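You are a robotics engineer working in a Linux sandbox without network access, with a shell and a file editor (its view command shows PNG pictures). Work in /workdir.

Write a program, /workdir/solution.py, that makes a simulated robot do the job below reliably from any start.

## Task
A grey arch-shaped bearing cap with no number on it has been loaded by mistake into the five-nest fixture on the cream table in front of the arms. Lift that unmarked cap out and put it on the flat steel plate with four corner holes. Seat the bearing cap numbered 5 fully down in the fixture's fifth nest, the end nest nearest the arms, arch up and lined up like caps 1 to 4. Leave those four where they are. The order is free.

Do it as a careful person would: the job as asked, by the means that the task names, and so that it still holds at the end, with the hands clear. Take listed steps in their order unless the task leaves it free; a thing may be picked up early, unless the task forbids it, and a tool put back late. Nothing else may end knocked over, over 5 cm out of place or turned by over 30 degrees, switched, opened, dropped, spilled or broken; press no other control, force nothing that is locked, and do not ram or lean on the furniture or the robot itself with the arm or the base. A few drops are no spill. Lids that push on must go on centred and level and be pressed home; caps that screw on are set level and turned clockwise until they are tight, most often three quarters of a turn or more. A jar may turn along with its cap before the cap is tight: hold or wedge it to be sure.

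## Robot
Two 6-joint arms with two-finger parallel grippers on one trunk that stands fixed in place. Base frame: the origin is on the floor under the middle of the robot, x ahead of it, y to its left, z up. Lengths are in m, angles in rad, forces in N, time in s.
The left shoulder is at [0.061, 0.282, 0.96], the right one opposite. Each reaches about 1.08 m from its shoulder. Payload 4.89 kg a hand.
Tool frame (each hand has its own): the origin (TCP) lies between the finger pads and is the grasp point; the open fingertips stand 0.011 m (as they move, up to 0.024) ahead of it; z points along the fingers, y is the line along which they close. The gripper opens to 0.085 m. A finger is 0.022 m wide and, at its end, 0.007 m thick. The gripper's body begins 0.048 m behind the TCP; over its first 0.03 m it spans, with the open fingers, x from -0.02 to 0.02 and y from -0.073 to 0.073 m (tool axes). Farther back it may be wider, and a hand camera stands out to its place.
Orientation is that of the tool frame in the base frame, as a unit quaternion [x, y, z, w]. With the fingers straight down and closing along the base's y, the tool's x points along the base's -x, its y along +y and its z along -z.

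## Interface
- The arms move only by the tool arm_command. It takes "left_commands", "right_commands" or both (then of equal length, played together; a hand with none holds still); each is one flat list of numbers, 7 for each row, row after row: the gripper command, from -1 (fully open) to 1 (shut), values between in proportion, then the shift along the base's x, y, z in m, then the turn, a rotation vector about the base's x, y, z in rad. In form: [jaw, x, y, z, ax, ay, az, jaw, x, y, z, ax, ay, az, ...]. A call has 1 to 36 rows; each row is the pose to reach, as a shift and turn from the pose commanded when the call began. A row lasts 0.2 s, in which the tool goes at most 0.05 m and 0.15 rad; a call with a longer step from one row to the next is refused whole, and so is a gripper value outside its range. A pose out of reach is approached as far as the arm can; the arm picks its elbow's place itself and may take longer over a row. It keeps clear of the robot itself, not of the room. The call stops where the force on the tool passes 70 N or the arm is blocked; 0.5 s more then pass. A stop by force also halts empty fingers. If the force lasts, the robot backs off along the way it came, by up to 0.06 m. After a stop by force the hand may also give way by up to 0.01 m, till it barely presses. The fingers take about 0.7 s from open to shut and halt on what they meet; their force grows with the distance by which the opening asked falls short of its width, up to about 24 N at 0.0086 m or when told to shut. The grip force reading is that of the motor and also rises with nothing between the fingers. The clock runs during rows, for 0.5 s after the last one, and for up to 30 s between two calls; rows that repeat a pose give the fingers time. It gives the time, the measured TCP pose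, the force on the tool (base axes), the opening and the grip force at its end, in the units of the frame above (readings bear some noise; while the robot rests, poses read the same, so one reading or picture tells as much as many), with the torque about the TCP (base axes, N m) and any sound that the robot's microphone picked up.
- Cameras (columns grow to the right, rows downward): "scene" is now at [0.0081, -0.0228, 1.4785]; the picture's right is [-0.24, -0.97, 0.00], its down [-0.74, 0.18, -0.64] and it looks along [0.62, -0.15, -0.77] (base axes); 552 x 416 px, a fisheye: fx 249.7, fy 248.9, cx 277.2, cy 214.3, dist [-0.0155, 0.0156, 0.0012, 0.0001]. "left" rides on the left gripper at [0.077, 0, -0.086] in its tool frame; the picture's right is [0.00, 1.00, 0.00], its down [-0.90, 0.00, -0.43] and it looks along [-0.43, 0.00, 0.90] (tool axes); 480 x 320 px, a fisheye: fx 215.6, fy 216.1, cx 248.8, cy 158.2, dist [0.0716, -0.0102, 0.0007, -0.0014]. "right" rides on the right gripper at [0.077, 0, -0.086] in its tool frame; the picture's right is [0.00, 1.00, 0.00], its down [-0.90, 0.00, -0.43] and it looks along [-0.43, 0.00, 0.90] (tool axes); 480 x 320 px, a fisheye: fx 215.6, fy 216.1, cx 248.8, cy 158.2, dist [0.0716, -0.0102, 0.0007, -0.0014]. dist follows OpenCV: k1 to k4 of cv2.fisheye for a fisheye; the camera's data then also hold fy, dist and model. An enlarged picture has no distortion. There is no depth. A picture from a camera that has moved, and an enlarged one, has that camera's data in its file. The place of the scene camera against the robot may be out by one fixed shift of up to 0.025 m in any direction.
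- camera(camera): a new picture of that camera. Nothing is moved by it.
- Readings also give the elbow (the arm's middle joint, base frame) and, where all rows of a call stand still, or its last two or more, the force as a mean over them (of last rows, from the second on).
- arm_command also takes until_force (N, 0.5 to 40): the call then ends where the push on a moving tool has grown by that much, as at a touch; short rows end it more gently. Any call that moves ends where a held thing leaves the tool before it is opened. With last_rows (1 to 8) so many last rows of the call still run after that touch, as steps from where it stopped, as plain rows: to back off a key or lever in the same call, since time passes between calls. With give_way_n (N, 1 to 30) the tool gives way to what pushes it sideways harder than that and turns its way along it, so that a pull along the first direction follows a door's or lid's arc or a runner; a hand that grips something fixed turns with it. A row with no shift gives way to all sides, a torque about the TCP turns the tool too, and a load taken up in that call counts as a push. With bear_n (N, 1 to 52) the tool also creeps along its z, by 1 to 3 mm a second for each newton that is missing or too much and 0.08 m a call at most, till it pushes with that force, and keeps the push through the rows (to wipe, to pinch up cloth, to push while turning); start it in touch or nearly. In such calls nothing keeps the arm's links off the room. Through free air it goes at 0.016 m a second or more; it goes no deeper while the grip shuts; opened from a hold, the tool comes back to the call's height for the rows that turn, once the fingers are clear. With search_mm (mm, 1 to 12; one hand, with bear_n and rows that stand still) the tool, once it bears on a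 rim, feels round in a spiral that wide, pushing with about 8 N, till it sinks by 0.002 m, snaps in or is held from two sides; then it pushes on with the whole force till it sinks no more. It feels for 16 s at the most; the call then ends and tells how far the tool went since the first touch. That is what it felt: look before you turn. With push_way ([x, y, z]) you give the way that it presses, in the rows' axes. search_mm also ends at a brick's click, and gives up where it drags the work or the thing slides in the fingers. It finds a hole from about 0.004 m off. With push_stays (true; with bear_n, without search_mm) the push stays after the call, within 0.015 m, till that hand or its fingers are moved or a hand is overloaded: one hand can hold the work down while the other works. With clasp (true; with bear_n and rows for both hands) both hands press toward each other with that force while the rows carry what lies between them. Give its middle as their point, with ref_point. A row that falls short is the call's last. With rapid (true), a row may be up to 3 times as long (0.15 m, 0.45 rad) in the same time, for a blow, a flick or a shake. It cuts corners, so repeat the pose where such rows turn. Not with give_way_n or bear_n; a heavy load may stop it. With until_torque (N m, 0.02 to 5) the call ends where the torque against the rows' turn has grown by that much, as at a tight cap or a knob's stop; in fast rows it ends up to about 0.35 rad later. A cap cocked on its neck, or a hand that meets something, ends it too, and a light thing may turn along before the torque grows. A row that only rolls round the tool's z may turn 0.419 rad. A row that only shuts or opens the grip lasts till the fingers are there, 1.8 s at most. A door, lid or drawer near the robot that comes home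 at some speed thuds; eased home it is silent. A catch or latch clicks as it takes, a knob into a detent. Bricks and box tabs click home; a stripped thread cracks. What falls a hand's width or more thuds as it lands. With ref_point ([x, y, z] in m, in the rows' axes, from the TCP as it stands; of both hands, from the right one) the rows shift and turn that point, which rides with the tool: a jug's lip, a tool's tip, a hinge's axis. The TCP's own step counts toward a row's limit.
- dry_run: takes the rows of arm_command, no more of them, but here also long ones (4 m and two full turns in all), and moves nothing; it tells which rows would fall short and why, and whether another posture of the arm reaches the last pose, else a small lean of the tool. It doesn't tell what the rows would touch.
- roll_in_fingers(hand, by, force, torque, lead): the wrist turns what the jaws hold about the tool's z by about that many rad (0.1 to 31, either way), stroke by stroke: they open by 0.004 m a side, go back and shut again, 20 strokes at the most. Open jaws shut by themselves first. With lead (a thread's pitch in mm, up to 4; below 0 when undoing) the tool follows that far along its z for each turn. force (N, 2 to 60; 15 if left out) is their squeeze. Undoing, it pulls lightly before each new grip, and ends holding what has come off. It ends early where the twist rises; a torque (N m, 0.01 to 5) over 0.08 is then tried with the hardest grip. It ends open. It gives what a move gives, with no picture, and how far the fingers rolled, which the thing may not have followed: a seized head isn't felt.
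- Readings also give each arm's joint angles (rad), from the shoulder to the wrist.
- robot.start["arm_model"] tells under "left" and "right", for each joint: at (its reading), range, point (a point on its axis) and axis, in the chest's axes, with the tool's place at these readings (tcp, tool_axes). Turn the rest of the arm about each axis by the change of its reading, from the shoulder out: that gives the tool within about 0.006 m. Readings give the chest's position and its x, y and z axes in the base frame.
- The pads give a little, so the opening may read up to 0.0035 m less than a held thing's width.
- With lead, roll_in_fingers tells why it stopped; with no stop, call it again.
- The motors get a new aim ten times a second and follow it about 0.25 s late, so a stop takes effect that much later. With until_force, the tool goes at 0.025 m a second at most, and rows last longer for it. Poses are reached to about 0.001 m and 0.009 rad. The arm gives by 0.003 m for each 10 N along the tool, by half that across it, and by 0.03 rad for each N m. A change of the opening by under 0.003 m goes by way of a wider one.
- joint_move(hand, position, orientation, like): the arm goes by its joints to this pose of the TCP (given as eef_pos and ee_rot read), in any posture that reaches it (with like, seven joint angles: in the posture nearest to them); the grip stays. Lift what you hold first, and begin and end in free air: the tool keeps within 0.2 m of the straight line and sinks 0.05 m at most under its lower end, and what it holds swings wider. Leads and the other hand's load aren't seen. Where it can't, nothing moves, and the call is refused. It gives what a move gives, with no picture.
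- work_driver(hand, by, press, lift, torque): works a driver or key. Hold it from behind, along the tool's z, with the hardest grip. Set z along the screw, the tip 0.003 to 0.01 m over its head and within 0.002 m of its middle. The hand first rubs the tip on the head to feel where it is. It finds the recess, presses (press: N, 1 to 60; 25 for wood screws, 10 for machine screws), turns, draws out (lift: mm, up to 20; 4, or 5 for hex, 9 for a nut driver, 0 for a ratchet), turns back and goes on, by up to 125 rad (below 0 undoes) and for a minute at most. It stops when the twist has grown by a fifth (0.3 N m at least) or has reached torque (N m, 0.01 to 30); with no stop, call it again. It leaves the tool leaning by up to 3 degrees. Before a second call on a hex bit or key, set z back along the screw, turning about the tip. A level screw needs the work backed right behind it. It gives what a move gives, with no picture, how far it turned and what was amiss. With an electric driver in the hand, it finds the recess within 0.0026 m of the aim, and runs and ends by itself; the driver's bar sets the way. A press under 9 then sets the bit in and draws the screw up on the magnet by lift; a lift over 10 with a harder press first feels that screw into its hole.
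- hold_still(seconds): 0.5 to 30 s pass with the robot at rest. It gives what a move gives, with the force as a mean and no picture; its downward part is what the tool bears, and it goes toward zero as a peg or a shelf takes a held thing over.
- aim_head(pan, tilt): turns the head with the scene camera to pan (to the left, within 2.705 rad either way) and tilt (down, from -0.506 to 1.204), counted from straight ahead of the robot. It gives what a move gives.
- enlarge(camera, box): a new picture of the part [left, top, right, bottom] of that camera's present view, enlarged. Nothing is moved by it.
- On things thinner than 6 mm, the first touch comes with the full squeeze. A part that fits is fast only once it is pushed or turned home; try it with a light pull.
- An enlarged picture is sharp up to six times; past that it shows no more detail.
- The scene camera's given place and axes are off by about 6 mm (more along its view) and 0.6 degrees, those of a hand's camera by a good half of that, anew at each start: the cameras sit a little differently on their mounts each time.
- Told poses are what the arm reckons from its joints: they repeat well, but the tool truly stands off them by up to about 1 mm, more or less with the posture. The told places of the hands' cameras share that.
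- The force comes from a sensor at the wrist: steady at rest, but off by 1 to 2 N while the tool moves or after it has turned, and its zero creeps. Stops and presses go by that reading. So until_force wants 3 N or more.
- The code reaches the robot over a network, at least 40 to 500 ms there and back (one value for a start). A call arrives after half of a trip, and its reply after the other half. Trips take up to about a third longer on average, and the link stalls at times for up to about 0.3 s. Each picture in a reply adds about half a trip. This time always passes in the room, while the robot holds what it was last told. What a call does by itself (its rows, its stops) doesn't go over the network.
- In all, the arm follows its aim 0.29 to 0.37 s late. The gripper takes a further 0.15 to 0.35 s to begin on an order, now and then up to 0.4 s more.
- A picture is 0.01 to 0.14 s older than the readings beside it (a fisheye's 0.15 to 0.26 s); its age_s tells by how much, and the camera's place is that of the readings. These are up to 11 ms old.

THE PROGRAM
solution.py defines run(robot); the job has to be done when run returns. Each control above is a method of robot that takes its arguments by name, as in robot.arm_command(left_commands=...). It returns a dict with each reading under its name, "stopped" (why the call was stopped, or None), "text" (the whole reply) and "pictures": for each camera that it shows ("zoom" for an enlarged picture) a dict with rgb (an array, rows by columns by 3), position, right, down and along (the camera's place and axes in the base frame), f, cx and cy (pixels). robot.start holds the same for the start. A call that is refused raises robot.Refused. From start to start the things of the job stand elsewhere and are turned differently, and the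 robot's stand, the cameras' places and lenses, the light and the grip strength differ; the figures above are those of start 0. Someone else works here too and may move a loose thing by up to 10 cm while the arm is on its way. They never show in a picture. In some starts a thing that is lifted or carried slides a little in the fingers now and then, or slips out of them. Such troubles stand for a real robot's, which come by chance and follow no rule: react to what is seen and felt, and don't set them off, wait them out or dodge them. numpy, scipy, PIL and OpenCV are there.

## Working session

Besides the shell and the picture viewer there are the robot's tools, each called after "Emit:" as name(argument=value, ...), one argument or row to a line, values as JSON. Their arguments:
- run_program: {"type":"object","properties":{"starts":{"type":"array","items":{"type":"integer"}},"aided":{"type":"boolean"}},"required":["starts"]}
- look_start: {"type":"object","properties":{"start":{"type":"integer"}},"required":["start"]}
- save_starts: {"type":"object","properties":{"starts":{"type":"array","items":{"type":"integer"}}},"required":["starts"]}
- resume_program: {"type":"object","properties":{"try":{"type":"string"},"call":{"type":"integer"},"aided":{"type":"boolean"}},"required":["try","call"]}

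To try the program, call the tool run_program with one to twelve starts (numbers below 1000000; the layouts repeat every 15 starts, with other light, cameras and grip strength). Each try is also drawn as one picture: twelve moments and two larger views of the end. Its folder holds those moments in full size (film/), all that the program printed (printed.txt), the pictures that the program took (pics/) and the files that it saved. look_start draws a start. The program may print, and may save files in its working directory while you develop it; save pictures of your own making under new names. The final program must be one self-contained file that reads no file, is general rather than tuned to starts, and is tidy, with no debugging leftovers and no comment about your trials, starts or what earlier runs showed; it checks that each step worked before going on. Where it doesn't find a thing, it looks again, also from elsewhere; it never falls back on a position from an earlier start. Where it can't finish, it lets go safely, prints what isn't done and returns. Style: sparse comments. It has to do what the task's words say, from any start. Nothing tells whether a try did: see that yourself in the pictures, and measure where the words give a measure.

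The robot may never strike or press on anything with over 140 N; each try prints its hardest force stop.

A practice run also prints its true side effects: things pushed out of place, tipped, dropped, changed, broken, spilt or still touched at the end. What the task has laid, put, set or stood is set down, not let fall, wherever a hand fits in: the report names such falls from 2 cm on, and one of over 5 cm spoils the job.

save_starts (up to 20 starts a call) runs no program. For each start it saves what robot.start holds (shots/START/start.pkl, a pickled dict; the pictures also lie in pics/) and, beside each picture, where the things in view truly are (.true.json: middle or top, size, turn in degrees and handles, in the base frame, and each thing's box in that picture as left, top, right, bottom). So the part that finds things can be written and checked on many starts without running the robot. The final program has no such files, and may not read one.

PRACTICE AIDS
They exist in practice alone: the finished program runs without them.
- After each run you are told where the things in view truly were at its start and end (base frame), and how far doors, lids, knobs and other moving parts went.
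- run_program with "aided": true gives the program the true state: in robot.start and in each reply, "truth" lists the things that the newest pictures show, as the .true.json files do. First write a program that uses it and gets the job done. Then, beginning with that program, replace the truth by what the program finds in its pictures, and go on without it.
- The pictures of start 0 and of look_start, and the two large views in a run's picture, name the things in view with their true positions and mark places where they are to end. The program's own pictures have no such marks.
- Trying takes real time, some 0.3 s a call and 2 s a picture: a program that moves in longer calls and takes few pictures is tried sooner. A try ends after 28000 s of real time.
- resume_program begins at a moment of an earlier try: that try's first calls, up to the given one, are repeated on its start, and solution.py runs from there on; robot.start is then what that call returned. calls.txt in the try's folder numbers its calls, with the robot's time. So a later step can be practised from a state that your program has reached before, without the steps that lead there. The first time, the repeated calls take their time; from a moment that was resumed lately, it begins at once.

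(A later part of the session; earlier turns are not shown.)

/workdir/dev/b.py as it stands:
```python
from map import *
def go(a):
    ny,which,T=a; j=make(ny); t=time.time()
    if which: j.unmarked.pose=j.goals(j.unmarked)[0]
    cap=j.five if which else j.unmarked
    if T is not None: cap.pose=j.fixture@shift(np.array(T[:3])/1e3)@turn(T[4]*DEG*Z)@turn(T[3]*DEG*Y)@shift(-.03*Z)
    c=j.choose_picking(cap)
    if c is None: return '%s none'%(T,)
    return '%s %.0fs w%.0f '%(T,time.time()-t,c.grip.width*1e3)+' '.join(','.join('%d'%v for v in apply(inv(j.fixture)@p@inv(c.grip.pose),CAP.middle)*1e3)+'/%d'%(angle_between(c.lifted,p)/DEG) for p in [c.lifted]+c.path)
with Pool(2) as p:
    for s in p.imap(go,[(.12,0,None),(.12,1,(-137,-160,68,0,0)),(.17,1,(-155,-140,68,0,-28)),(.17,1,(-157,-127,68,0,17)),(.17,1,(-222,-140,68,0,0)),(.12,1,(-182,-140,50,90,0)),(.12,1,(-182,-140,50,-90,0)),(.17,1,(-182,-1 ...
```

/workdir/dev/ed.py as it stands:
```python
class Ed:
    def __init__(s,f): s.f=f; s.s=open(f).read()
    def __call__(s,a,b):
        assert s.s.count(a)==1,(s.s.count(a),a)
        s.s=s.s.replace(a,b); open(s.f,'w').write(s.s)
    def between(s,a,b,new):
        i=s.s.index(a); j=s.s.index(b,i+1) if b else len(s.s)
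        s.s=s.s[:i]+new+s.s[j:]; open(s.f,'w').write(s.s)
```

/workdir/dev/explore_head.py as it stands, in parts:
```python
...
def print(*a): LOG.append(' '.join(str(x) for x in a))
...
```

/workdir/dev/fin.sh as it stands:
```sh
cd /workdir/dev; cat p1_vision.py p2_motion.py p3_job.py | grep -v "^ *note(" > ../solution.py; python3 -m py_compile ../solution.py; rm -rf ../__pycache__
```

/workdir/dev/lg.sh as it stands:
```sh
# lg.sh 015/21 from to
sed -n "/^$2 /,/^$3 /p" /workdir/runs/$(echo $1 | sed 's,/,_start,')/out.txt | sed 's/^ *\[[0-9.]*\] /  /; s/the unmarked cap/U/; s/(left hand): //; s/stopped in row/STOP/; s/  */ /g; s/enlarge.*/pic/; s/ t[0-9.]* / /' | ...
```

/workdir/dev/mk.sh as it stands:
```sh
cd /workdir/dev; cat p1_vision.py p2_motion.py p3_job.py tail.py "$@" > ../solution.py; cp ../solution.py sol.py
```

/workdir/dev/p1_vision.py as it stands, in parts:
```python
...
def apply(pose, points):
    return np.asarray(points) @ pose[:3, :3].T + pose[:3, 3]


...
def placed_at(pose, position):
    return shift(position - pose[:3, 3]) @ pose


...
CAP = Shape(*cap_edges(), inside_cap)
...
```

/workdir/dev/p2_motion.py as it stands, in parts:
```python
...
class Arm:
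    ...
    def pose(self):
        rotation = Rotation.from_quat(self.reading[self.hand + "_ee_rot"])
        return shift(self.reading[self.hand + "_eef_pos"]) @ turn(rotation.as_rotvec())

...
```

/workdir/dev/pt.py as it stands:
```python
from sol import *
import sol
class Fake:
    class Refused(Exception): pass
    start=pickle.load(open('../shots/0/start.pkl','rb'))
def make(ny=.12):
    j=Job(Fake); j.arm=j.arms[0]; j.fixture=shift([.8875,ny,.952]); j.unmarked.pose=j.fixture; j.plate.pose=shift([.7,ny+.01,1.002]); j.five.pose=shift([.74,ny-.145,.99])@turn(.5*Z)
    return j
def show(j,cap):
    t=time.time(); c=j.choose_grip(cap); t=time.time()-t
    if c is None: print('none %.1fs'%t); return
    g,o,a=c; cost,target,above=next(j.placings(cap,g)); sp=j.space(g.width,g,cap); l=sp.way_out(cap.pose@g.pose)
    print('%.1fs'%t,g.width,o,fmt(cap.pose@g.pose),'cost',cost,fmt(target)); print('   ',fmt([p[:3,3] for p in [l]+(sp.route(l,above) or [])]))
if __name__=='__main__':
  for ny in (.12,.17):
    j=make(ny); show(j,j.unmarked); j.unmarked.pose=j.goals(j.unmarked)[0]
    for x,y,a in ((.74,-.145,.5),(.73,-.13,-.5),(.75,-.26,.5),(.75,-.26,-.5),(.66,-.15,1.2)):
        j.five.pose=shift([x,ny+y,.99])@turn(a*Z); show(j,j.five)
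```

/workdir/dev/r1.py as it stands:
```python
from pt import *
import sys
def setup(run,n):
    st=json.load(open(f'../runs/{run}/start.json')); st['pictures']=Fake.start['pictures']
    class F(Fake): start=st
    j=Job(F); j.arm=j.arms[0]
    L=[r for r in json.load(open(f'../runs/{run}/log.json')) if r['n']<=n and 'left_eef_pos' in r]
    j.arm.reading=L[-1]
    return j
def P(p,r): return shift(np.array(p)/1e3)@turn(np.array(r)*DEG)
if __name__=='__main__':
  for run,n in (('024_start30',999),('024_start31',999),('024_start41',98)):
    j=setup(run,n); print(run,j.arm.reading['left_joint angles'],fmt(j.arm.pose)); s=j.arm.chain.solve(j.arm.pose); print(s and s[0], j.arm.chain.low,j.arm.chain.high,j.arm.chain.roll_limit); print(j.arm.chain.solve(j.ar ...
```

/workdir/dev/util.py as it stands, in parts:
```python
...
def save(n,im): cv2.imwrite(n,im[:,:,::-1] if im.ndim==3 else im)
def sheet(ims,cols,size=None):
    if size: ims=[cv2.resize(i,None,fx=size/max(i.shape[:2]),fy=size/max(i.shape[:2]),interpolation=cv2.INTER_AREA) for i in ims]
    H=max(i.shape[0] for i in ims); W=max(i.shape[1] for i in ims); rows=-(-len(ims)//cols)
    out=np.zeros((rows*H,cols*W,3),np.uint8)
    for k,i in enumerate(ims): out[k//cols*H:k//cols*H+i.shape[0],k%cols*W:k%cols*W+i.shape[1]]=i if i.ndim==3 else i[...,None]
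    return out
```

```bash
cd /workdir/dev; sh lg.sh 028/45 34 50 | grep -v "^[0-9]* pic" | cut -c1-105; echo ...; sh lg.sh 028/45 84 118 | grep -v "^[0-9]* pic\|home?\|grip" | cut -c1-105
```

```text
 confirm U (0.744 0.700) <[885.2 169.5 952.1] [ 0.5 2. -0.5]>
 grip -0.312 (0.024 <[ 0. 2.4 50. ] [ 111.6 -111.6 27.8]> 0.052)
36 rows 11 8 at [0.8872, 0.1712, 1.0013] F [-0.1, 0.6, 0.4] w 0.0524 
38 rows 12 20 at [0.887, 0.1719, 1.0509] F [0.3, -0.2, 0.4] w 0.0000 
 TROUBLE U slipped out of the fingers
39 rows 3 at [0.8874, 0.1727, 1.0488] F [0.4, -0.6, -0.8] w 0.0000 STOP 1 the held thing left the tool; t
 TROUBLE the arm was stopped on its way
40 rows 3 20 at [0.887, 0.1719, 1.0586] F [0.0, 0.1, -0.7] w 0.0000 
41 rows 3 at [0.8671, 0.2011, 1.0919] F [0.2, 0.2, 0.0] w 0.0000 
 confirm U (0.774) <[885.9 168.4 952. ] [-0.6 1.5 -1.1]>
 home? U <[187.3 -10.3 -53.5] [-0. 0. -0.9]>
 grip -0.313 (0.024 <[ 0. 2.4 50. ] [ 111.6 -111.6 27.8]> 0.052)
45 rows 3 at [0.887, 0.1762, 1.0459] F [0.3, 0.6, -0.8] w 0.0520 
 confirm U (0.733 0.659) <[886.1 169.9 951.2] [ 1. 1.6 -0.9]>
 grip -0.313 (0.024 <[ 0. 2.4 50. ] [ 111.6 -111.6 27.8]> 0.052)
48 rows 11 8 at [0.8871, 0.1721, 1.0013] F [0.0, 0.2, 0.2] w 0.0520 
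50 rows 11 20 at [0.8876, 0.1715, 1.0492] F [-0.1, 0.1, -6.8] w 0.0240 
...
85 rows 11 8 at [0.7331, 0.0297, 1.0407] F [-0.1, 0.0, 0.1] w 0.0524 
87 rows 7 20 at [0.7329, 0.0307, 1.0682] F [0.0, -0.6, -5.9] w 0.0240 
 in hand 0.831 <[0.2 0.6 0. ] [0.3 0.1 0. ]>
89 rows 13 at [0.7477, 0.1444, 1.0827] F [0.2, 0.7, 1.6] w 0.0000 STOP 7 the held thing left the tool; th
 TROUBLE cap 5 slipped out of the fingers
90 rows 3 at [0.7677, 0.1732, 1.1229] F [-0.7, -0.2, 0.3] w 0.0000 
 confirm cap 5 (0.167) <[745.9 133.6 997.5] [14.9 9.3 -1.8]>
93 rows 3 at [0.7736, 0.1743, 1.153] F [-0.5, -0.1, 0.3] w 0.0852 
 confirm U (0.768) <[ 684.1 178.4 1002.5] [ -0.1 -0.8 -36.4]>
 confirm the plate (0.594) <[ 700. 179.3 1005.4] [-0. 0. -0.1]>
 search cap 5 45 0.792 <[733.2 23.7 991.3] [ 0.5 -1.1 -45. ]>
95 rows 6 at [0.7519, 0.0561, 1.1222] F [-0.3, 0.0, 0.9] w 0.0852 
 confirm cap 5 (0.775 0.831) <[733.1 24.2 990.5] [ 1.2 -0.5 -45.1]>
98 rows 8 at [0.7377, 0.0281, 1.0844] F [0.2, -0.4, -0.4] w 0.0524 
 confirm cap 5 (0.774 0.837 0.679) <[733.1 24.4 990.7] [ 1.3 -0.4 -45. ]>
101 rows 11 8 at [0.7344, 0.025, 1.0407] F [-0.1, -0.1, 0.3] w 0.0524 
103 rows 7 20 at [0.7349, 0.0252, 1.0686] F [-0.3, -0.2, -6.2] w 0.0240 
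 in hand 0.852 <[ -0.4 1.2 -24.2] [0.9 0.1 0. ]>
105 rows 7 10 at [0.7349, 0.0249, 1.0645] F [0.2, -0.1, -3.8] w 0.0240 STOP 4 the force on the tool chang
107 rows 11 12 at [0.7376, 0.0292, 1.1082] F [-0.3, -0.1, -0.3] w 0.0496 
 TROUBLE cap 5 slid in the fingers
108 rows 8 at [0.753, 0.0557, 1.1205] F [-0.6, -0.2, 0.5] w 0.0496 
 confirm cap 5 (0.831) <[732.7 23. 989. ] [ -0.2 0.4 -44.9]>
112 rows 8 at [0.7382, 0.0278, 1.0827] F [0.0, 0.7, -0.4] w 0.0524 
 confirm cap 5 (0.842 0.757) <[733.4 23.6 990.3] [ 0.7 0.4 -45. ]>
115 rows 11 8 at [0.7351, 0.0246, 1.0399] F [0.0, -0.3, -0.1] w 0.0524 
117 rows 7 20 at [0.736, 0.0246, 1.068] F [0.0, 0.2, -6.2] w 0.0240 
```

```bash
cd /workdir/dev; python3 - <<'E'
from ed import Ed
e=Ed('p2_motion.py')
e('np.array([0, 0.014, 0.03, 0.06, 0.11])','np.array([0, 0.02, 0.035, 0.06, 0.11])')
E
sh mk.sh; sh fin.sh; timeout 550 python3 b.py; cd ..; awk 'length>110' solution.py; grep -n "note\|print(" solution.py; python3 -m pyflakes solution.py 2>&1 | head; python3 - <<'E'
import ast,re,collections
s=open('/workdir/solution.py').read()
c=collections.Counter(re.findall(r'[A-Za-z_]\w*',s))
t=ast.parse(s)
for n in ast.walk(t):
    if isinstance(n,(ast.FunctionDef,ast.ClassDef)) and c[n.name]<2: print('unused',n.name)
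    if isinstance(n,ast.Name) and isinstance(n.ctx,ast.Store) and c[n.id]<2: print('unused',n.id)
    if isinstance(n,ast.alias) and c[n.asname or n.name]<2: print('unused',n.name)
print(len(s.splitlines()))
E
```

```text
None 1s w24 0,0,76/0 -67,0,106/0 -202,9,106/36
(-137, -160, 68, 0, 0) 0s w24 -137,-160,94/0 -162,-80,114/0 -137,0,114/0 0,0,76/0
(-155, -140, 68, 0, -28) 0s w24 -155,-140,94/0 -147,-70,114/27 -135,0,114/27 0,0,76/27
(-157, -127, 68, 0, 17) 0s w24 -157,-127,94/0 -147,-63,114/17 -139,0,114/17 0,0,76/17
(-222, -140, 68, 0, 0) 0s w24 -177,-140,93/0 -169,-70,113/0 -118,0,113/0 0,0,76/0
(-182, -140, 50, 90, 0) 2s w33 -183,-140,77/0 -159,-140,85/0 -200,-140,106/89 -221,-140,86/89
(-182, -140, 50, -90, 0) 4s w33 -180,-140,77/0 -139,-152,123/108 -203,-140,121/180 -221,-140,86/180
(-182, -140, 50, -90, 0) 3s w33 -180,-140,77/0 -138,-152,123/107 -193,-140,121/180 -221,-140,86/180
(-95, -10, -2, -110, 0) 11s w32 -61,-9,44/0 -61,-9,89/0 -137,-9,124/0 -182,-140,97/20
(-59, 0, -1, 105, 0) 8s w32 -59,0,47/0 -102,0,127/0 -125,0,127/0 -169,-100,162/0 -174,-200,153/15 -182,-200,133/15
(49, -3, 8, 180, 0) 6s w32 49,-2,105/0 -77,-2,105/0 -141,-2,140/0 -141,78,140/0 -141,159,105/0 -182,159,103/68
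(-48, 0, 8, 179, 0) 14s w32 -48,0,61/0 -105,0,109/0 -163,-70,94/0 -174,-140,99/67 -182,-140,99/67
(-49, 0, 4, 69, 0) 2s w33 -50,0,57/0 -50,0,82/0 -115,0,117/0 -203,-140,106/76 -221,-140,86/76
1240:        print(f"Stopped: {trouble}.")
1246:            print(f"Not done: {cap.name} is not {place} ({cap.problem}).")
python3.13: No module named pyflakes
unused run
1246
```

Emit:
run_program(
  starts=[56,57,58,59,60,61,62,63,64,65,66,67],
)

```text
start 56: the program ran to its end; ended at 129 s after 69 calls; force stops 0; side effects: none; picture: runs/029_start56/film.png
truly, at the start (base frame, m): unmarked bearing cap middle [0.887, 0.12, 0.981], turned 180.0 degrees; steel end plate middle [0.7, 0.13, 0.996], turned 180.0 degrees; bearing cap middle [0.75, -0.04, 1.019], turned 180.0 degrees; fifth gantry nest top [0.888, 0.12, 0.952], turned 180.0 degrees
truly, at the end (base frame, m): unmarked bearing cap middle [0.685, 0.128, 1.031], turned 144.0 degrees; steel end plate middle [0.7, 0.13, 0.996], turned 180.0 degrees; bearing cap middle [0.888, 0.12, 0.981], turned -180.0 degrees; fifth gantry nest top [0.888, 0.12, 0.952], turned 180.0 degrees
truly, parts that move: fifth air clamp turns from 0 (shut) to 95 (open) degrees: 95 at the start, 95 to 95 on the way, 95 at the end; fourth air clamp turns from 0 (shut) to 95 (open) degrees: 95 at the start, 95 to 95 on the way, 95 at the end; third air clamp turns from 0 (shut) to 95 (open) degrees: 95 at the start, 95 to 95 on the way, 95 at the end; second air clamp turns from 0 (shut) to 95 (open) degrees: 95 at the start, 95 to 95 on the way, 95 at the end

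start 57: the program ran to its end; ended at 128 s after 61 calls; force stops 0; side effects: none; picture: runs/029_start57/film.png
truly, at the start (base frame, m): unmarked bearing cap middle [0.887, 0.17, 0.981], turned 180.0 degrees; steel end plate middle [0.7, 0.18, 0.996], turned 180.0 degrees; bearing cap middle [0.75, 0.01, 1.019], turned 180.0 degrees; fifth gantry nest top [0.888, 0.17, 0.952], turned 180.0 degrees
truly, at the end (base frame, m): unmarked bearing cap middle [0.684, 0.179, 1.031], turned 144.0 degrees; steel end plate middle [0.7, 0.18, 0.996], turned 180.0 degrees; bearing cap middle [0.886, 0.17, 0.981], turned 180.0 degrees; fifth gantry nest top [0.888, 0.17, 0.952], turned 180.0 degrees
truly, parts that move: fifth air clamp turns from 0 (shut) to 95 (open) degrees: 95 at the start, 95 to 95 on the way, 95 at the end; fourth air clamp turns from 0 (shut) to 95 (open) degrees: 95 at the start, 95 to 95 on the way, 95 at the end; third air clamp turns from 0 (shut) to 95 (open) degrees: 95 at the start, 95 to 95 on the way, 95 at the end; second air clamp turns from 0 (shut) to 95 (open) degrees: 95 at the start, 95 to 95 on the way, 95 at the end

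start 58: the program ran to its end; ended at 116 s after 57 calls; force stops 0; side effects: none; picture: runs/029_start58/film.png
truly, at the start (base frame, m): unmarked bearing cap middle [0.887, 0.12, 0.981], turned 180.0 degrees; steel end plate middle [0.7, 0.13, 0.996], turned 180.0 degrees; bearing cap middle [0.75, -0.04, 1.019], turned 180.0 degrees; fifth gantry nest top [0.888, 0.12, 0.952], turned 180.0 degrees
truly, at the end (base frame, m): unmarked bearing cap middle [0.684, 0.129, 1.031], turned 144.0 degrees; steel end plate middle [0.7, 0.13, 0.996], turned 180.0 degrees; bearing cap middle [0.887, 0.119, 0.981], turned -180.0 degrees; fifth gantry nest top [0.888, 0.12, 0.952], turned 180.0 degrees
truly, parts that move: fifth air clamp turns from 0 (shut) to 95 (open) degrees: 95 at the start, 95 to 95 on the way, 95 at the end; fourth air clamp turns from 0 (shut) to 95 (open) degrees: 95 at the start, 95 to 95 on the way, 95 at the end; third air clamp turns from 0 (shut) to 95 (open) degrees: 95 at the start, 95 to 95 on the way, 95 at the end; second air clamp turns from 0 (shut) to 95 (open) degrees: 95 at the start, 95 to 95 on the way, 95 at the end

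start 59: the program ran to its end; ended at 225 s after 96 calls; force stops 0; side effects: none; picture: runs/029_start59/film.png
truly, at the start (base frame, m): unmarked bearing cap middle [0.887, 0.12, 0.981], turned -180.0 degrees; steel end plate middle [0.7, 0.13, 0.996], turned -180.0 degrees; bearing cap middle [0.75, -0.04, 1.019], turned -180.0 degrees; fifth gantry nest top [0.888, 0.12, 0.952], turned -180.0 degrees
truly, at the end (base frame, m): unmarked bearing cap middle [0.685, 0.129, 1.031], turned 144.0 degrees; steel end plate middle [0.7, 0.13, 0.996], turned 180.0 degrees; bearing cap middle [0.886, 0.119, 0.981], turned 180.0 degrees; fifth gantry nest top [0.888, 0.12, 0.952], turned -180.0 degrees
truly, parts that move: fifth air clamp turns from 0 (shut) to 95 (open) degrees: 95 at the start, 95 to 95 on the way, 95 at the end; fourth air clamp turns from 0 (shut) to 95 (open) degrees: 95 at the start, 95 to 95 on the way, 95 at the end; third air clamp turns from 0 (shut) to 95 (open) degrees: 95 at the start, 95 to 95 on the way, 95 at the end

start 60: the program ran to its end; ended at 139 s after 71 calls; force stops 0; side effects: none; picture: runs/029_start60/film.png
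truly, at the start (base frame, m): unmarked bearing cap middle [0.887, 0.17, 0.981], turned 180.0 degrees; steel end plate middle [0.7, 0.18, 0.996], turned 180.0 degrees; bearing cap middle [0.732, 0.029, 1.019], turned -28.0 degrees; fifth gantry nest top [0.888, 0.17, 0.952], turned 180.0 degrees
truly, at the end (base frame, m): unmarked bearing cap middle [0.684, 0.18, 1.031], turned 144.0 degrees; steel end plate middle [0.7, 0.18, 0.996], turned 180.0 degrees; bearing cap middle [0.886, 0.168, 0.981], turned 0.0 degrees; fifth gantry nest top [0.888, 0.17, 0.952], turned 180.0 degrees
truly, parts that move: fifth air clamp turns from 0 (shut) to 95 (open) degrees: 95 at the start, 95 to 95 on the way, 95 at the end; fourth air clamp turns from 0 (shut) to 95 (open) degrees: 95 at the start, 95 to 95 on the way, 95 at the end; third air clamp turns from 0 (shut) to 95 (open) degrees: 95 at the start, 95 to 95 on the way, 95 at the end; second air clamp turns from 0 (shut) to 95 (open) degrees: 95 at the start, 95 to 95 on the way, 95 at the end

start 61: the program ran to its end; ended at 114 s after 57 calls; force stops 0; side effects: none; picture: runs/029_start61/film.png
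truly, at the start (base frame, m): unmarked bearing cap middle [0.887, 0.17, 0.981], turned 180.0 degrees; steel end plate middle [0.7, 0.18, 0.996], turned 180.0 degrees; bearing cap middle [0.732, 0.042, 1.019], turned 2.0 degrees; fifth gantry nest top [0.888, 0.17, 0.952], turned 180.0 degrees
truly, at the end (base frame, m): unmarked bearing cap middle [0.685, 0.178, 1.031], turned 144.0 degrees; steel end plate middle [0.7, 0.18, 0.996], turned 180.0 degrees; bearing cap middle [0.888, 0.169, 0.981], turned 0.0 degrees; fifth gantry nest top [0.888, 0.17, 0.952], turned 180.0 degrees
truly, parts that move: fifth air clamp turns from 0 (shut) to 95 (open) degrees: 95 at the start, 95 to 95 on the way, 95 at the end; fourth air clamp turns from 0 (shut) to 95 (open) degrees: 95 at the start, 95 to 95 on the way, 95 at the end; third air clamp turns from 0 (shut) to 95 (open) degrees: 95 at the start, 95 to 95 on the way, 95 at the end; second air clamp turns from 0 (shut) to 95 (open) degrees: 95 at the start, 95 to 95 on the way, 95 at the end

start 62: the program ran to its end; ended at 122 s after 62 calls; force stops 0; side effects: none; picture: runs/029_start62/film.png
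truly, at the start (base frame, m): unmarked bearing cap middle [0.887, 0.17, 0.981], turned 180.0 degrees; steel end plate middle [0.7, 0.18, 0.996], turned 180.0 degrees; bearing cap middle [0.731, 0.012, 1.019], turned 162.0 degrees; fifth gantry nest top [0.888, 0.17, 0.952], turned 180.0 degrees
truly, at the end (base frame, m): unmarked bearing cap middle [0.685, 0.179, 1.031], turned 144.0 degrees; steel end plate middle [0.7, 0.18, 0.996], turned 180.0 degrees; bearing cap middle [0.887, 0.17, 0.981], turned -180.0 degrees; fifth gantry nest top [0.888, 0.17, 0.952], turned 180.0 degrees
truly, parts that move: fifth air clamp turns from 0 (shut) to 95 (open) degrees: 95 at the start, 95 to 95 on the way, 95 at the end; fourth air clamp turns from 0 (shut) to 95 (open) degrees: 95 at the start, 95 to 95 on the way, 95 at the end; third air clamp turns from 0 (shut) to 95 (open) degrees: 95 at the start, 95 to 95 on the way, 95 at the end; second air clamp turns from 0 (shut) to 95 (open) degrees: 95 at the start, 95 to 95 on the way, 95 at the end

start 63: the program ran to its end; ended at 126 s after 59 calls; force stops 0; side effects: none; picture: runs/029_start63/film.png
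truly, at the start (base frame, m): unmarked bearing cap middle [0.887, 0.17, 0.981], turned 180.0 degrees; steel end plate middle [0.7, 0.18, 0.996], turned 180.0 degrees; bearing cap middle [0.73, 0.043, 1.019], turned 17.0 degrees; fifth gantry nest top [0.888, 0.17, 0.952], turned 180.0 degrees
truly, at the end (base frame, m): unmarked bearing cap middle [0.684, 0.178, 1.031], turned 144.0 degrees; steel end plate middle [0.7, 0.18, 0.996], turned 180.0 degrees; bearing cap middle [0.887, 0.169, 0.981], turned 0.0 degrees; fifth gantry nest top [0.888, 0.17, 0.952], turned 180.0 degrees
truly, parts that move: fifth air clamp turns from 0 (shut) to 95 (open) degrees: 95 at the start, 95 to 95 on the way, 95 at the end; fourth air clamp turns from 0 (shut) to 95 (open) degrees: 95 at the start, 95 to 95 on the way, 95 at the end; third air clamp turns from 0 (shut) to 95 (open) degrees: 95 at the start, 95 to 95 on the way, 95 at the end; second air clamp turns from 0 (shut) to 95 (open) degrees: 95 at the start, 95 to 95 on the way, 95 at the end

start 64: the program ran to its end; ended at 119 s after 58 calls; force stops 0; side effects: none; picture: runs/029_start64/film.png
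truly, at the start (base frame, m): unmarked bearing cap middle [0.887, 0.17, 0.981], turned 180.0 degrees; steel end plate middle [0.7, 0.18, 0.996], turned 180.0 degrees; bearing cap middle [0.738, 0.04, 1.019], turned 161.0 degrees; fifth gantry nest top [0.888, 0.17, 0.952], turned 180.0 degrees
truly, at the end (base frame, m): unmarked bearing cap middle [0.685, 0.179, 1.031], turned 144.0 degrees; steel end plate middle [0.7, 0.18, 0.996], turned 180.0 degrees; bearing cap middle [0.886, 0.169, 0.981], turned 180.0 degrees; fifth gantry nest top [0.888, 0.17, 0.952], turned 180.0 degrees
truly, parts that move: fifth air clamp turns from 0 (shut) to 95 (open) degrees: 95 at the start, 95 to 95 on the way, 95 at the end; fourth air clamp turns from 0 (shut) to 95 (open) degrees: 95 at the start, 95 to 95 on the way, 95 at the end; third air clamp turns from 0 (shut) to 95 (open) degrees: 95 at the start, 95 to 95 on the way, 95 at the end; second air clamp turns from 0 (shut) to 95 (open) degrees: 95 at the start, 95 to 95 on the way, 95 at the end

start 65: the program ran to its end; ended at 119 s after 57 calls; force stops 0; side effects: none; picture: runs/029_start65/film.png
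truly, at the start (base frame, m): unmarked bearing cap middle [0.887, 0.12, 0.981], turned 180.0 degrees; steel end plate middle [0.7, 0.13, 0.996], turned 180.0 degrees; bearing cap middle [0.731, -0.036, 1.019], turned 163.0 degrees; fifth gantry nest top [0.888, 0.12, 0.952], turned 180.0 degrees
truly, at the end (base frame, m): unmarked bearing cap middle [0.685, 0.129, 1.031], turned 144.0 degrees; steel end plate middle [0.7, 0.13, 0.996], turned 180.0 degrees; bearing cap middle [0.887, 0.119, 0.981], turned 180.0 degrees; fifth gantry nest top [0.888, 0.12, 0.952], turned 180.0 degrees
truly, parts that move: fifth air clamp turns from 0 (shut) to 95 (open) degrees: 95 at the start, 95 to 95 on the way, 95 at the end; fourth air clamp turns from 0 (shut) to 95 (open) degrees: 95 at the start, 95 to 95 on the way, 95 at the end; third air clamp turns from 0 (shut) to 95 (open) degrees: 95 at the start, 95 to 95 on the way, 95 at the end

start 66: the program ran to its end; ended at 134 s after 61 calls; force stops 0; side effects: none; picture: runs/029_start66/film.png
truly, at the start (base frame, m): unmarked bearing cap middle [0.887, 0.17, 0.981], turned 180.0 degrees; steel end plate middle [0.7, 0.18, 0.996], turned 180.0 degrees; bearing cap middle [0.75, 0.01, 1.019], turned 180.0 degrees; fifth gantry nest top [0.888, 0.17, 0.952], turned 180.0 degrees
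truly, at the end (base frame, m): unmarked bearing cap middle [0.684, 0.179, 1.031], turned 144.0 degrees; steel end plate middle [0.7, 0.18, 0.996], turned 180.0 degrees; bearing cap middle [0.886, 0.17, 0.981], turned -180.0 degrees; fifth gantry nest top [0.888, 0.17, 0.952], turned 180.0 degrees
truly, parts that move: fifth air clamp turns from 0 (shut) to 95 (open) degrees: 95 at the start, 95 to 95 on the way, 95 at the end; fourth air clamp turns from 0 (shut) to 95 (open) degrees: 95 at the start, 95 to 95 on the way, 95 at the end; third air clamp turns from 0 (shut) to 95 (open) degrees: 95 at the start, 95 to 95 on the way, 95 at the end; second air clamp turns from 0 (shut) to 95 (open) degrees: 95 at the start, 95 to 95 on the way, 95 at the end

start 67: the program ran to its end; ended at 164 s after 83 calls; force stops 0; side effects: none; picture: runs/029_start67/film.png
truly, at the start (base frame, m): unmarked bearing cap middle [0.887, 0.12, 0.981], turned 180.0 degrees; steel end plate middle [0.7, 0.13, 0.996], turned 180.0 degrees; bearing cap middle [0.75, -0.04, 1.019], turned 180.0 degrees; fifth gantry nest top [0.888, 0.12, 0.952], turned 180.0 degrees
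truly, at the end (base frame, m): unmarked bearing cap middle [0.682, 0.13, 1.031], turned 144.0 degrees; steel end plate middle [0.7, 0.13, 0.996], turned 180.0 degrees; bearing cap middle [0.888, 0.121, 0.981], turned -180.0 degrees; fifth gantry nest top [0.888, 0.12, 0.952], turned 180.0 degrees
truly, parts that move: fifth air clamp turns from 0 (shut) to 95 (open) degrees: 95 at the start, 95 to 95 on the way, 95 at the end; fourth air clamp turns from 0 (shut) to 95 (open) degrees: 95 at the start, 95 to 95 on the way, 95 at the end; third air clamp turns from 0 (shut) to 95 (open) degrees: 95 at the start, 95 to 95 on the way, 95 at the end; second air clamp turns from 0 (shut) to 95 (open) degrees: 95 at the start, 95 to 95 on the way, 95 at the end
```

```bash
cd /workdir/dev; mkdir -p v4; cp p1_vision.py p2_motion.py p3_job.py ../solution.py v4/; cat > seq.py <<'E'
import sys,glob,json
from util import *
for d in sorted(glob.glob('../runs/%s_start*'%sys.argv[1])):
    fs=sorted(glob.glob(d+'/pics/*zoom.json')); print(d[-2:],len(fs),end='; ')
if len(sys.argv)>2:
    ims=[]
    for s in sys.argv[2:]:
        for f in sorted(glob.glob('../runs/%s_start%s/pics/*zoom.png'%(sys.argv[1],s)))[3:]:
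            im=cv2.resize(cv2.imread(f)[:,:,::-1],(135,135),interpolation=cv2.INTER_AREA).copy(); cv2.putText(im,s+':'+f[-12:-9],(2,12),0,.4,(255,255,0),1); ims.append(im)
    save('t.png',sheet(ims,11))
E
python3 seq.py 029 56 59 60 67
```

```text
56 20; 57 18; 58 16; 59 26; 60 19; 61 16; 62 18; 63 17; 64 16; 65 16; 66 18; 67 23; 
```

View /workdir/dev/t.png

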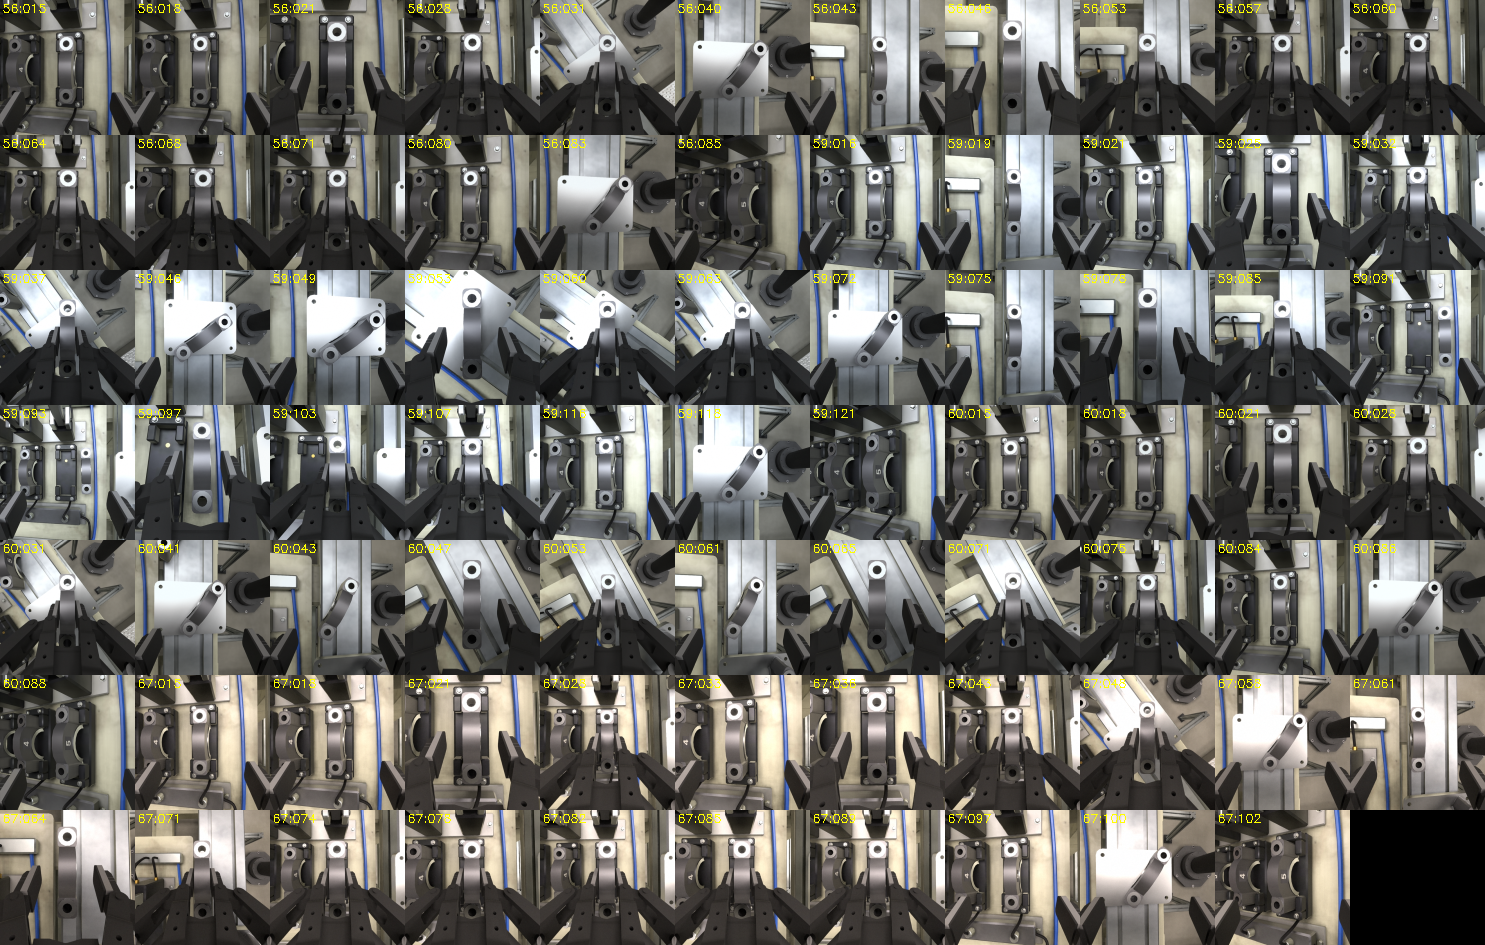

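```bash
cd /workdir/dev; cat > st.py <<'E'
import glob,re,numpy as np,sys
num=lambda s:[float(x) for x in re.findall(r'-?\d+\.\d*',s)]
rows=[]
for f in sorted(sum([glob.glob('../runs/%s_start*/out.txt'%r) for r in sys.argv[1:]],[])):
    L=open(f).read().split('\n'); fx=None; hand=None; k=0
    for i,l in enumerate(L):
        if '] hand ' in l: hand=num(l.split('<')[1])
        if fx is None and 'confirm the unmarked' in l: fx=num(l.split('<')[1])
        if '] in hand' in l: ih=num(l.split('<')[1])
        if 'touch' in l and '] touch' in l:
            p=num(L[i-1].split(' at ')[1])
            if p[0]>.87:
                t=num(l.split('<')[1]); ny=170 if p[1]>.145 else 120; k+=1
                rows.append((t[2]>4,f[8:11]+'/'+f[17:19],k,'tcp %.1f %.1f'%(p[0]*1e3-887.5,p[1]*1e3-ny),'err %s'%t[:3],'fix %.1f %.1f'%(fx[0]-887.5,fx[1]-ny),'row %.1f %.1f yaw %.1f'%(hand[0]-887.5,hand[1]-ny,hand[5]),'ih',ih[:2]))
for r in sorted(rows): print(*r)
E
python3 st.py 018 020 025 028
```

```text
False 018/15 1 tcp 0.3 -0.4 err [0.3, -0.5, 1.5] fix -1.7 -1.0 row -1.8 -1.7 yaw -0.1 ih [-0.7, -0.8]
False 018/18 1 tcp -1.3 3.0 err [-0.1, 0.5, 0.4] fix -1.6 0.4 row -0.8 1.1 yaw -0.3 ih [0.4, -0.3]
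False 018/20 1 tcp -0.7 -0.2 err [0.6, -0.3, 1.0] fix -2.0 -0.8 row -1.9 -0.7 yaw 0.2 ih [-0.2, -1.2]
False 018/27 1 tcp -0.5 3.3 err [0.0, 0.0, 1.1] fix -1.8 0.2 row -1.4 0.2 yaw 0.1 ih [-0.6, -1.0]
False 018/28 1 tcp 0.3 0.9 err [0.3, -0.6, 1.7] fix -0.7 -0.1 row 0.3 0.6 yaw -0.1 ih [0.1, -0.4]
False 018/29 1 tcp -0.9 -1.6 err [0.0, -0.6, 0.7] fix -1.9 -1.7 row -0.5 -2.7 yaw -0.3 ih [0.0, 0.5]
False 018/30 1 tcp -1.0 3.1 err [0.4, 0.0, 1.0] fix -2.5 0.6 row -1.8 1.1 yaw 0.1 ih [0.1, -0.6]
False 018/31 1 tcp 0.3 1.4 err [0.4, 0.4, 1.4] fix -0.3 -0.1 row -0.4 -1.3 yaw -0.1 ih [-0.1, 0.4]
False 020/32 1 tcp -0.2 2.8 err [0.1, -0.3, 1.6] fix -1.4 0.9 row -1.1 2.0 yaw 0.1 ih [-0.3, -1.4]
False 020/33 1 tcp -0.5 -0.9 err [0.4, -0.5, 1.0] fix -1.1 -0.7 row 0.2 -1.1 yaw -0.2 ih [0.3, -1.7]
False 020/34 1 tcp 0.1 0.6 err [0.6, -0.2, 0.5] fix -0.3 -1.2 row 0.1 -1.3 yaw -0.2 ih [0.5, -3.2]
False 020/35 1 tcp -0.6 1.8 err [0.6, 0.4, 1.3] fix -2.6 0.5 row -2.3 -0.2 yaw -0.1 ih [-0.3, 0.2]
False 020/36 1 tcp -1.0 2.0 err [0.3, 0.1, 1.1] fix -1.9 -0.4 row -1.1 -0.6 yaw -0.1 ih [-0.0, -0.5]
False 020/37 1 tcp -0.5 0.8 err [0.3, -0.7, 0.7] fix -0.9 -1.1 row 0.1 -2.1 yaw -0.3 ih [0.3, -0.8]
False 020/38 1 tcp -0.9 0.8 err [0.3, -0.6, 1.3] fix -2.4 -0.3 row -2.2 0.0 yaw -0.2 ih [-0.4, -1.2]
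False 020/39 1 tcp -0.5 3.3 err [0.4, -0.1, 0.9] fix -1.1 0.9 row 0.6 0.6 yaw -0.1 ih [0.1, -0.4]
False 020/40 1 tcp -0.6 3.0 err [0.1, -0.4, 1.2] fix -0.7 0.5 row 1.3 0.5 yaw -0.4 ih [0.7, -1.0]
False 020/41 1 tcp 0.1 -0.6 err [0.8, -0.0, 0.6] fix -0.9 -2.1 row -0.9 -2.7 yaw 0.0 ih [0.0, 0.0]
False 020/42 1 tcp 0.7 3.8 err [0.6, 0.5, 1.1] fix -0.5 0.2 row 0.1 -0.1 yaw -0.2 ih [-0.3, -1.1]
False 020/43 1 tcp -0.2 3.0 err [-0.2, -0.3, 1.5] fix -1.2 0.6 row -0.7 1.1 yaw -0.3 ih [-0.4, -0.8]
False 025/44 1 tcp 0.3 3.0 err [0.6, -0.0, 1.0] fix -1.1 1.3 row -0.3 0.8 yaw -0.2 ih [-0.5, -0.1]
False 025/45 1 tcp -1.1 1.2 err [0.1, -0.6, 1.2] fix -2.0 -1.5 row -1.0 -0.7 yaw -0.2 ih [0.2, -1.4]
False 025/46 2 tcp -1.1 3.3 err [-0.1, -0.8, -0.5] fix -2.1 -1.0 row -0.8 -2.4 yaw -0.3 ih [-0.0, 0.2]
False 025/47 2 tcp -1.3 3.3 err [0.1, -0.0, 0.6] fix -2.1 -0.7 row -1.8 -1.9 yaw -0.1 ih [0.3, -0.7]
False 025/48 1 tcp -0.3 2.0 err [0.1, -0.5, 1.3] fix -1.3 0.4 row -1.2 0.4 yaw -0.0 ih [-0.6, -0.8]
False 025/49 1 tcp 0.1 2.4 err [0.3, -0.3, 1.0] fix -0.8 -0.1 row -0.1 -1.0 yaw -0.4 ih [-0.2, -0.4]
False 025/50 1 tcp -0.9 -0.1 err [0.3, -0.2, 0.9] fix -1.9 -1.2 row -0.7 -1.2 yaw -0.2 ih [0.3, 0.7]
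False 025/51 3 tcp 0.0 0.3 err [-0.2, -0.0, -0.0] fix -1.2 -0.4 row -0.3 -0.1 yaw 0.1 ih [-0.0, 0.3]
False 025/52 1 tcp -0.2 1.9 err [0.3, 0.1, 0.7] fix -0.9 -0.3 row -1.8 -1.0 yaw -0.3 ih [-0.2, -2.4]
False 025/53 1 tcp -0.4 3.1 err [0.2, 0.3, 0.9] fix -1.3 0.7 row -1.0 1.2 yaw -0.3 ih [-0.1, -0.5]
False 025/54 1 tcp -0.4 1.0 err [-0.2, -0.7, 0.9] fix 0.0 -0.3 row 1.0 0.2 yaw -0.4 ih [0.7, -2.8]
False 025/55 1 tcp -0.7 3.0 err [0.0, -0.3, 0.7] fix -0.8 0.8 row -0.5 1.4 yaw -0.1 ih [0.7, -0.1]
False 028/45 1 tcp -1.0 1.1 err [0.3, 0.0, 1.7] fix -2.0 -1.3 row -1.1 -0.5 yaw -0.2 ih [0.2, -1.0]
False 028/50 1 tcp -0.7 -0.1 err [0.7, 0.6, 2.1] fix -2.4 -1.1 row -0.9 -1.2 yaw -0.2 ih [-0.2, -1.7]
True 025/46 1 tcp -1.1 1.1 err [0.3, -0.6, 19.1] fix -2.1 -1.0 row -0.8 -2.4 yaw -0.3 ih [-0.0, -5.6]
True 025/47 1 tcp -1.6 1.5 err [-0.1, -0.0, 16.2] fix -2.1 -0.7 row -1.8 -1.9 yaw -0.1 ih [0.1, -1.0]
True 025/51 1 tcp -0.9 -0.1 err [0.0, -0.6, 16.8] fix -1.2 -0.4 row -0.3 -0.1 yaw 0.1 ih [0.9, -1.1]
True 025/51 2 tcp -1.2 -1.2 err [-0.6, -0.5, 17.4] fix -1.2 -0.4 row -0.3 -0.1 yaw 0.1 ih [-0.2, -0.6]
```

```bash
cd /workdir/dev; cat > st2.py <<'E'
import glob,re,sys
from r1 import *
num=lambda s:[float(x) for x in re.findall(r'-?\d+\.\d*',s)]
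A={k:[] for k in ('row','foot1','top1','foot2','top2','tilt1','tilt2','ih')}
for f in sorted(sum([glob.glob('../runs/%s_start*/out.txt'%r) for r in sys.argv[1:]],[])):
    L=open(f).read().split('\n')
    U=[l for l in L if 'confirm the unmarked' in l]; h=num([l for l in L if '] hand ' in l][-1].split('<')[1]); T=np.array([887.5,170 if h[1]>145 else 120,952])
    A['row'].append(h[:3]-T)
    for k,l in (('1',U[0]),('2',[l for l in U if len(num(l.split('(')[1].split(')')[0]))>1][0])):
        v=num(l.split('<')[1]); p=P(v[:3],v[3:]); A['foot'+k].append(v[:3]-T); A['top'+k].append(apply(p,.0485*Z)*1e3-48.5*Z-T); A['tilt'+k].append(v[3:])
    A['ih'].append(num([l for l in L if '] in hand' in l][0].split('<')[1])[:3])
for k,v in A.items(): print(k,np.median(v,0).round(2),np.std(v,0).round(2),np.min(v,0).round(1),np.max(v,0).round(1))
for k in ('top1','top2','row'): print(k,[np.corrcoef(np.array(A[k])[:,i],np.array(A['ih'])[:,i])[0,1].round(2) for i in (0,1)])
E
python3 st2.py 018 020 025 028; for s in 57 62 66; do ls ../runs/029_start$s/pics | grep zoom.png | cut -c1-3 | tr '\n' ' '; echo; done
```

```text
row [-0.8  -0.35  4.1 ] [0.87 1.21 1.96] [-2.3 -2.7  0.2] [1.3 2.  7.5]
foot1 [-1.3 -0.3 -0.2] [0.68 0.84 0.57] [-2.6 -2.1 -1.2] [0.  1.3 1.2]
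top1 [-0.31 -0.18 -0.22] [0.52 0.84 0.57] [-1.1 -1.5 -1.2] [0.9 1.4 1.2]
foot2 [-1.45  0.    0.25] [0.66 0.82 0.58] [-2.5 -1.3 -0.7] [0.1 1.5 1.4]
top2 [-0.42  0.01  0.24] [0.49 0.77 0.59] [-1.3 -1.2 -0.7] [0.8 1.6 1.4]
tilt1 [-0.2  1.3 -0.1] [0.28 0.29 0.12] [-0.9  0.7 -0.4] [0.3 1.9 0.1]
tilt2 [-0.1  1.2 -0.1] [0.36 0.52 0.13] [-1.1 -1.  -0.4] [1.1 1.9 0.1]
ih [ 0.05  0.15 -0.5 ] [ 0.45  0.92 10.55] [ -1.9  -2.1 -32.5] [0.6 2.8 3. ]
top1 [np.float64(0.41), np.float64(-0.03)]
top2 [np.float64(0.47), np.float64(-0.04)]
row [np.float64(0.41), np.float64(-0.15)]
006 010 013 015 018 020 023 026 033 037 046 048 052 059 063 072 074 077 
006 010 013 015 018 020 023 026 033 036 047 049 053 059 063 072 074 077 
006 010 013 015 019 022 024 028 035 039 048 051 054 061 065 074 076 079 
```

```bash
cd /workdir/dev; python3 - <<'E'
from ed import Ed
e=Ed('p3_job.py')
e('placed_at(self.fixture, self.unmarked.pose[:3, 3])','placed_at(self.fixture, self.unmarked.middle - CAP.middle)')
E
sh mk.sh
```

```text
(no output)
```

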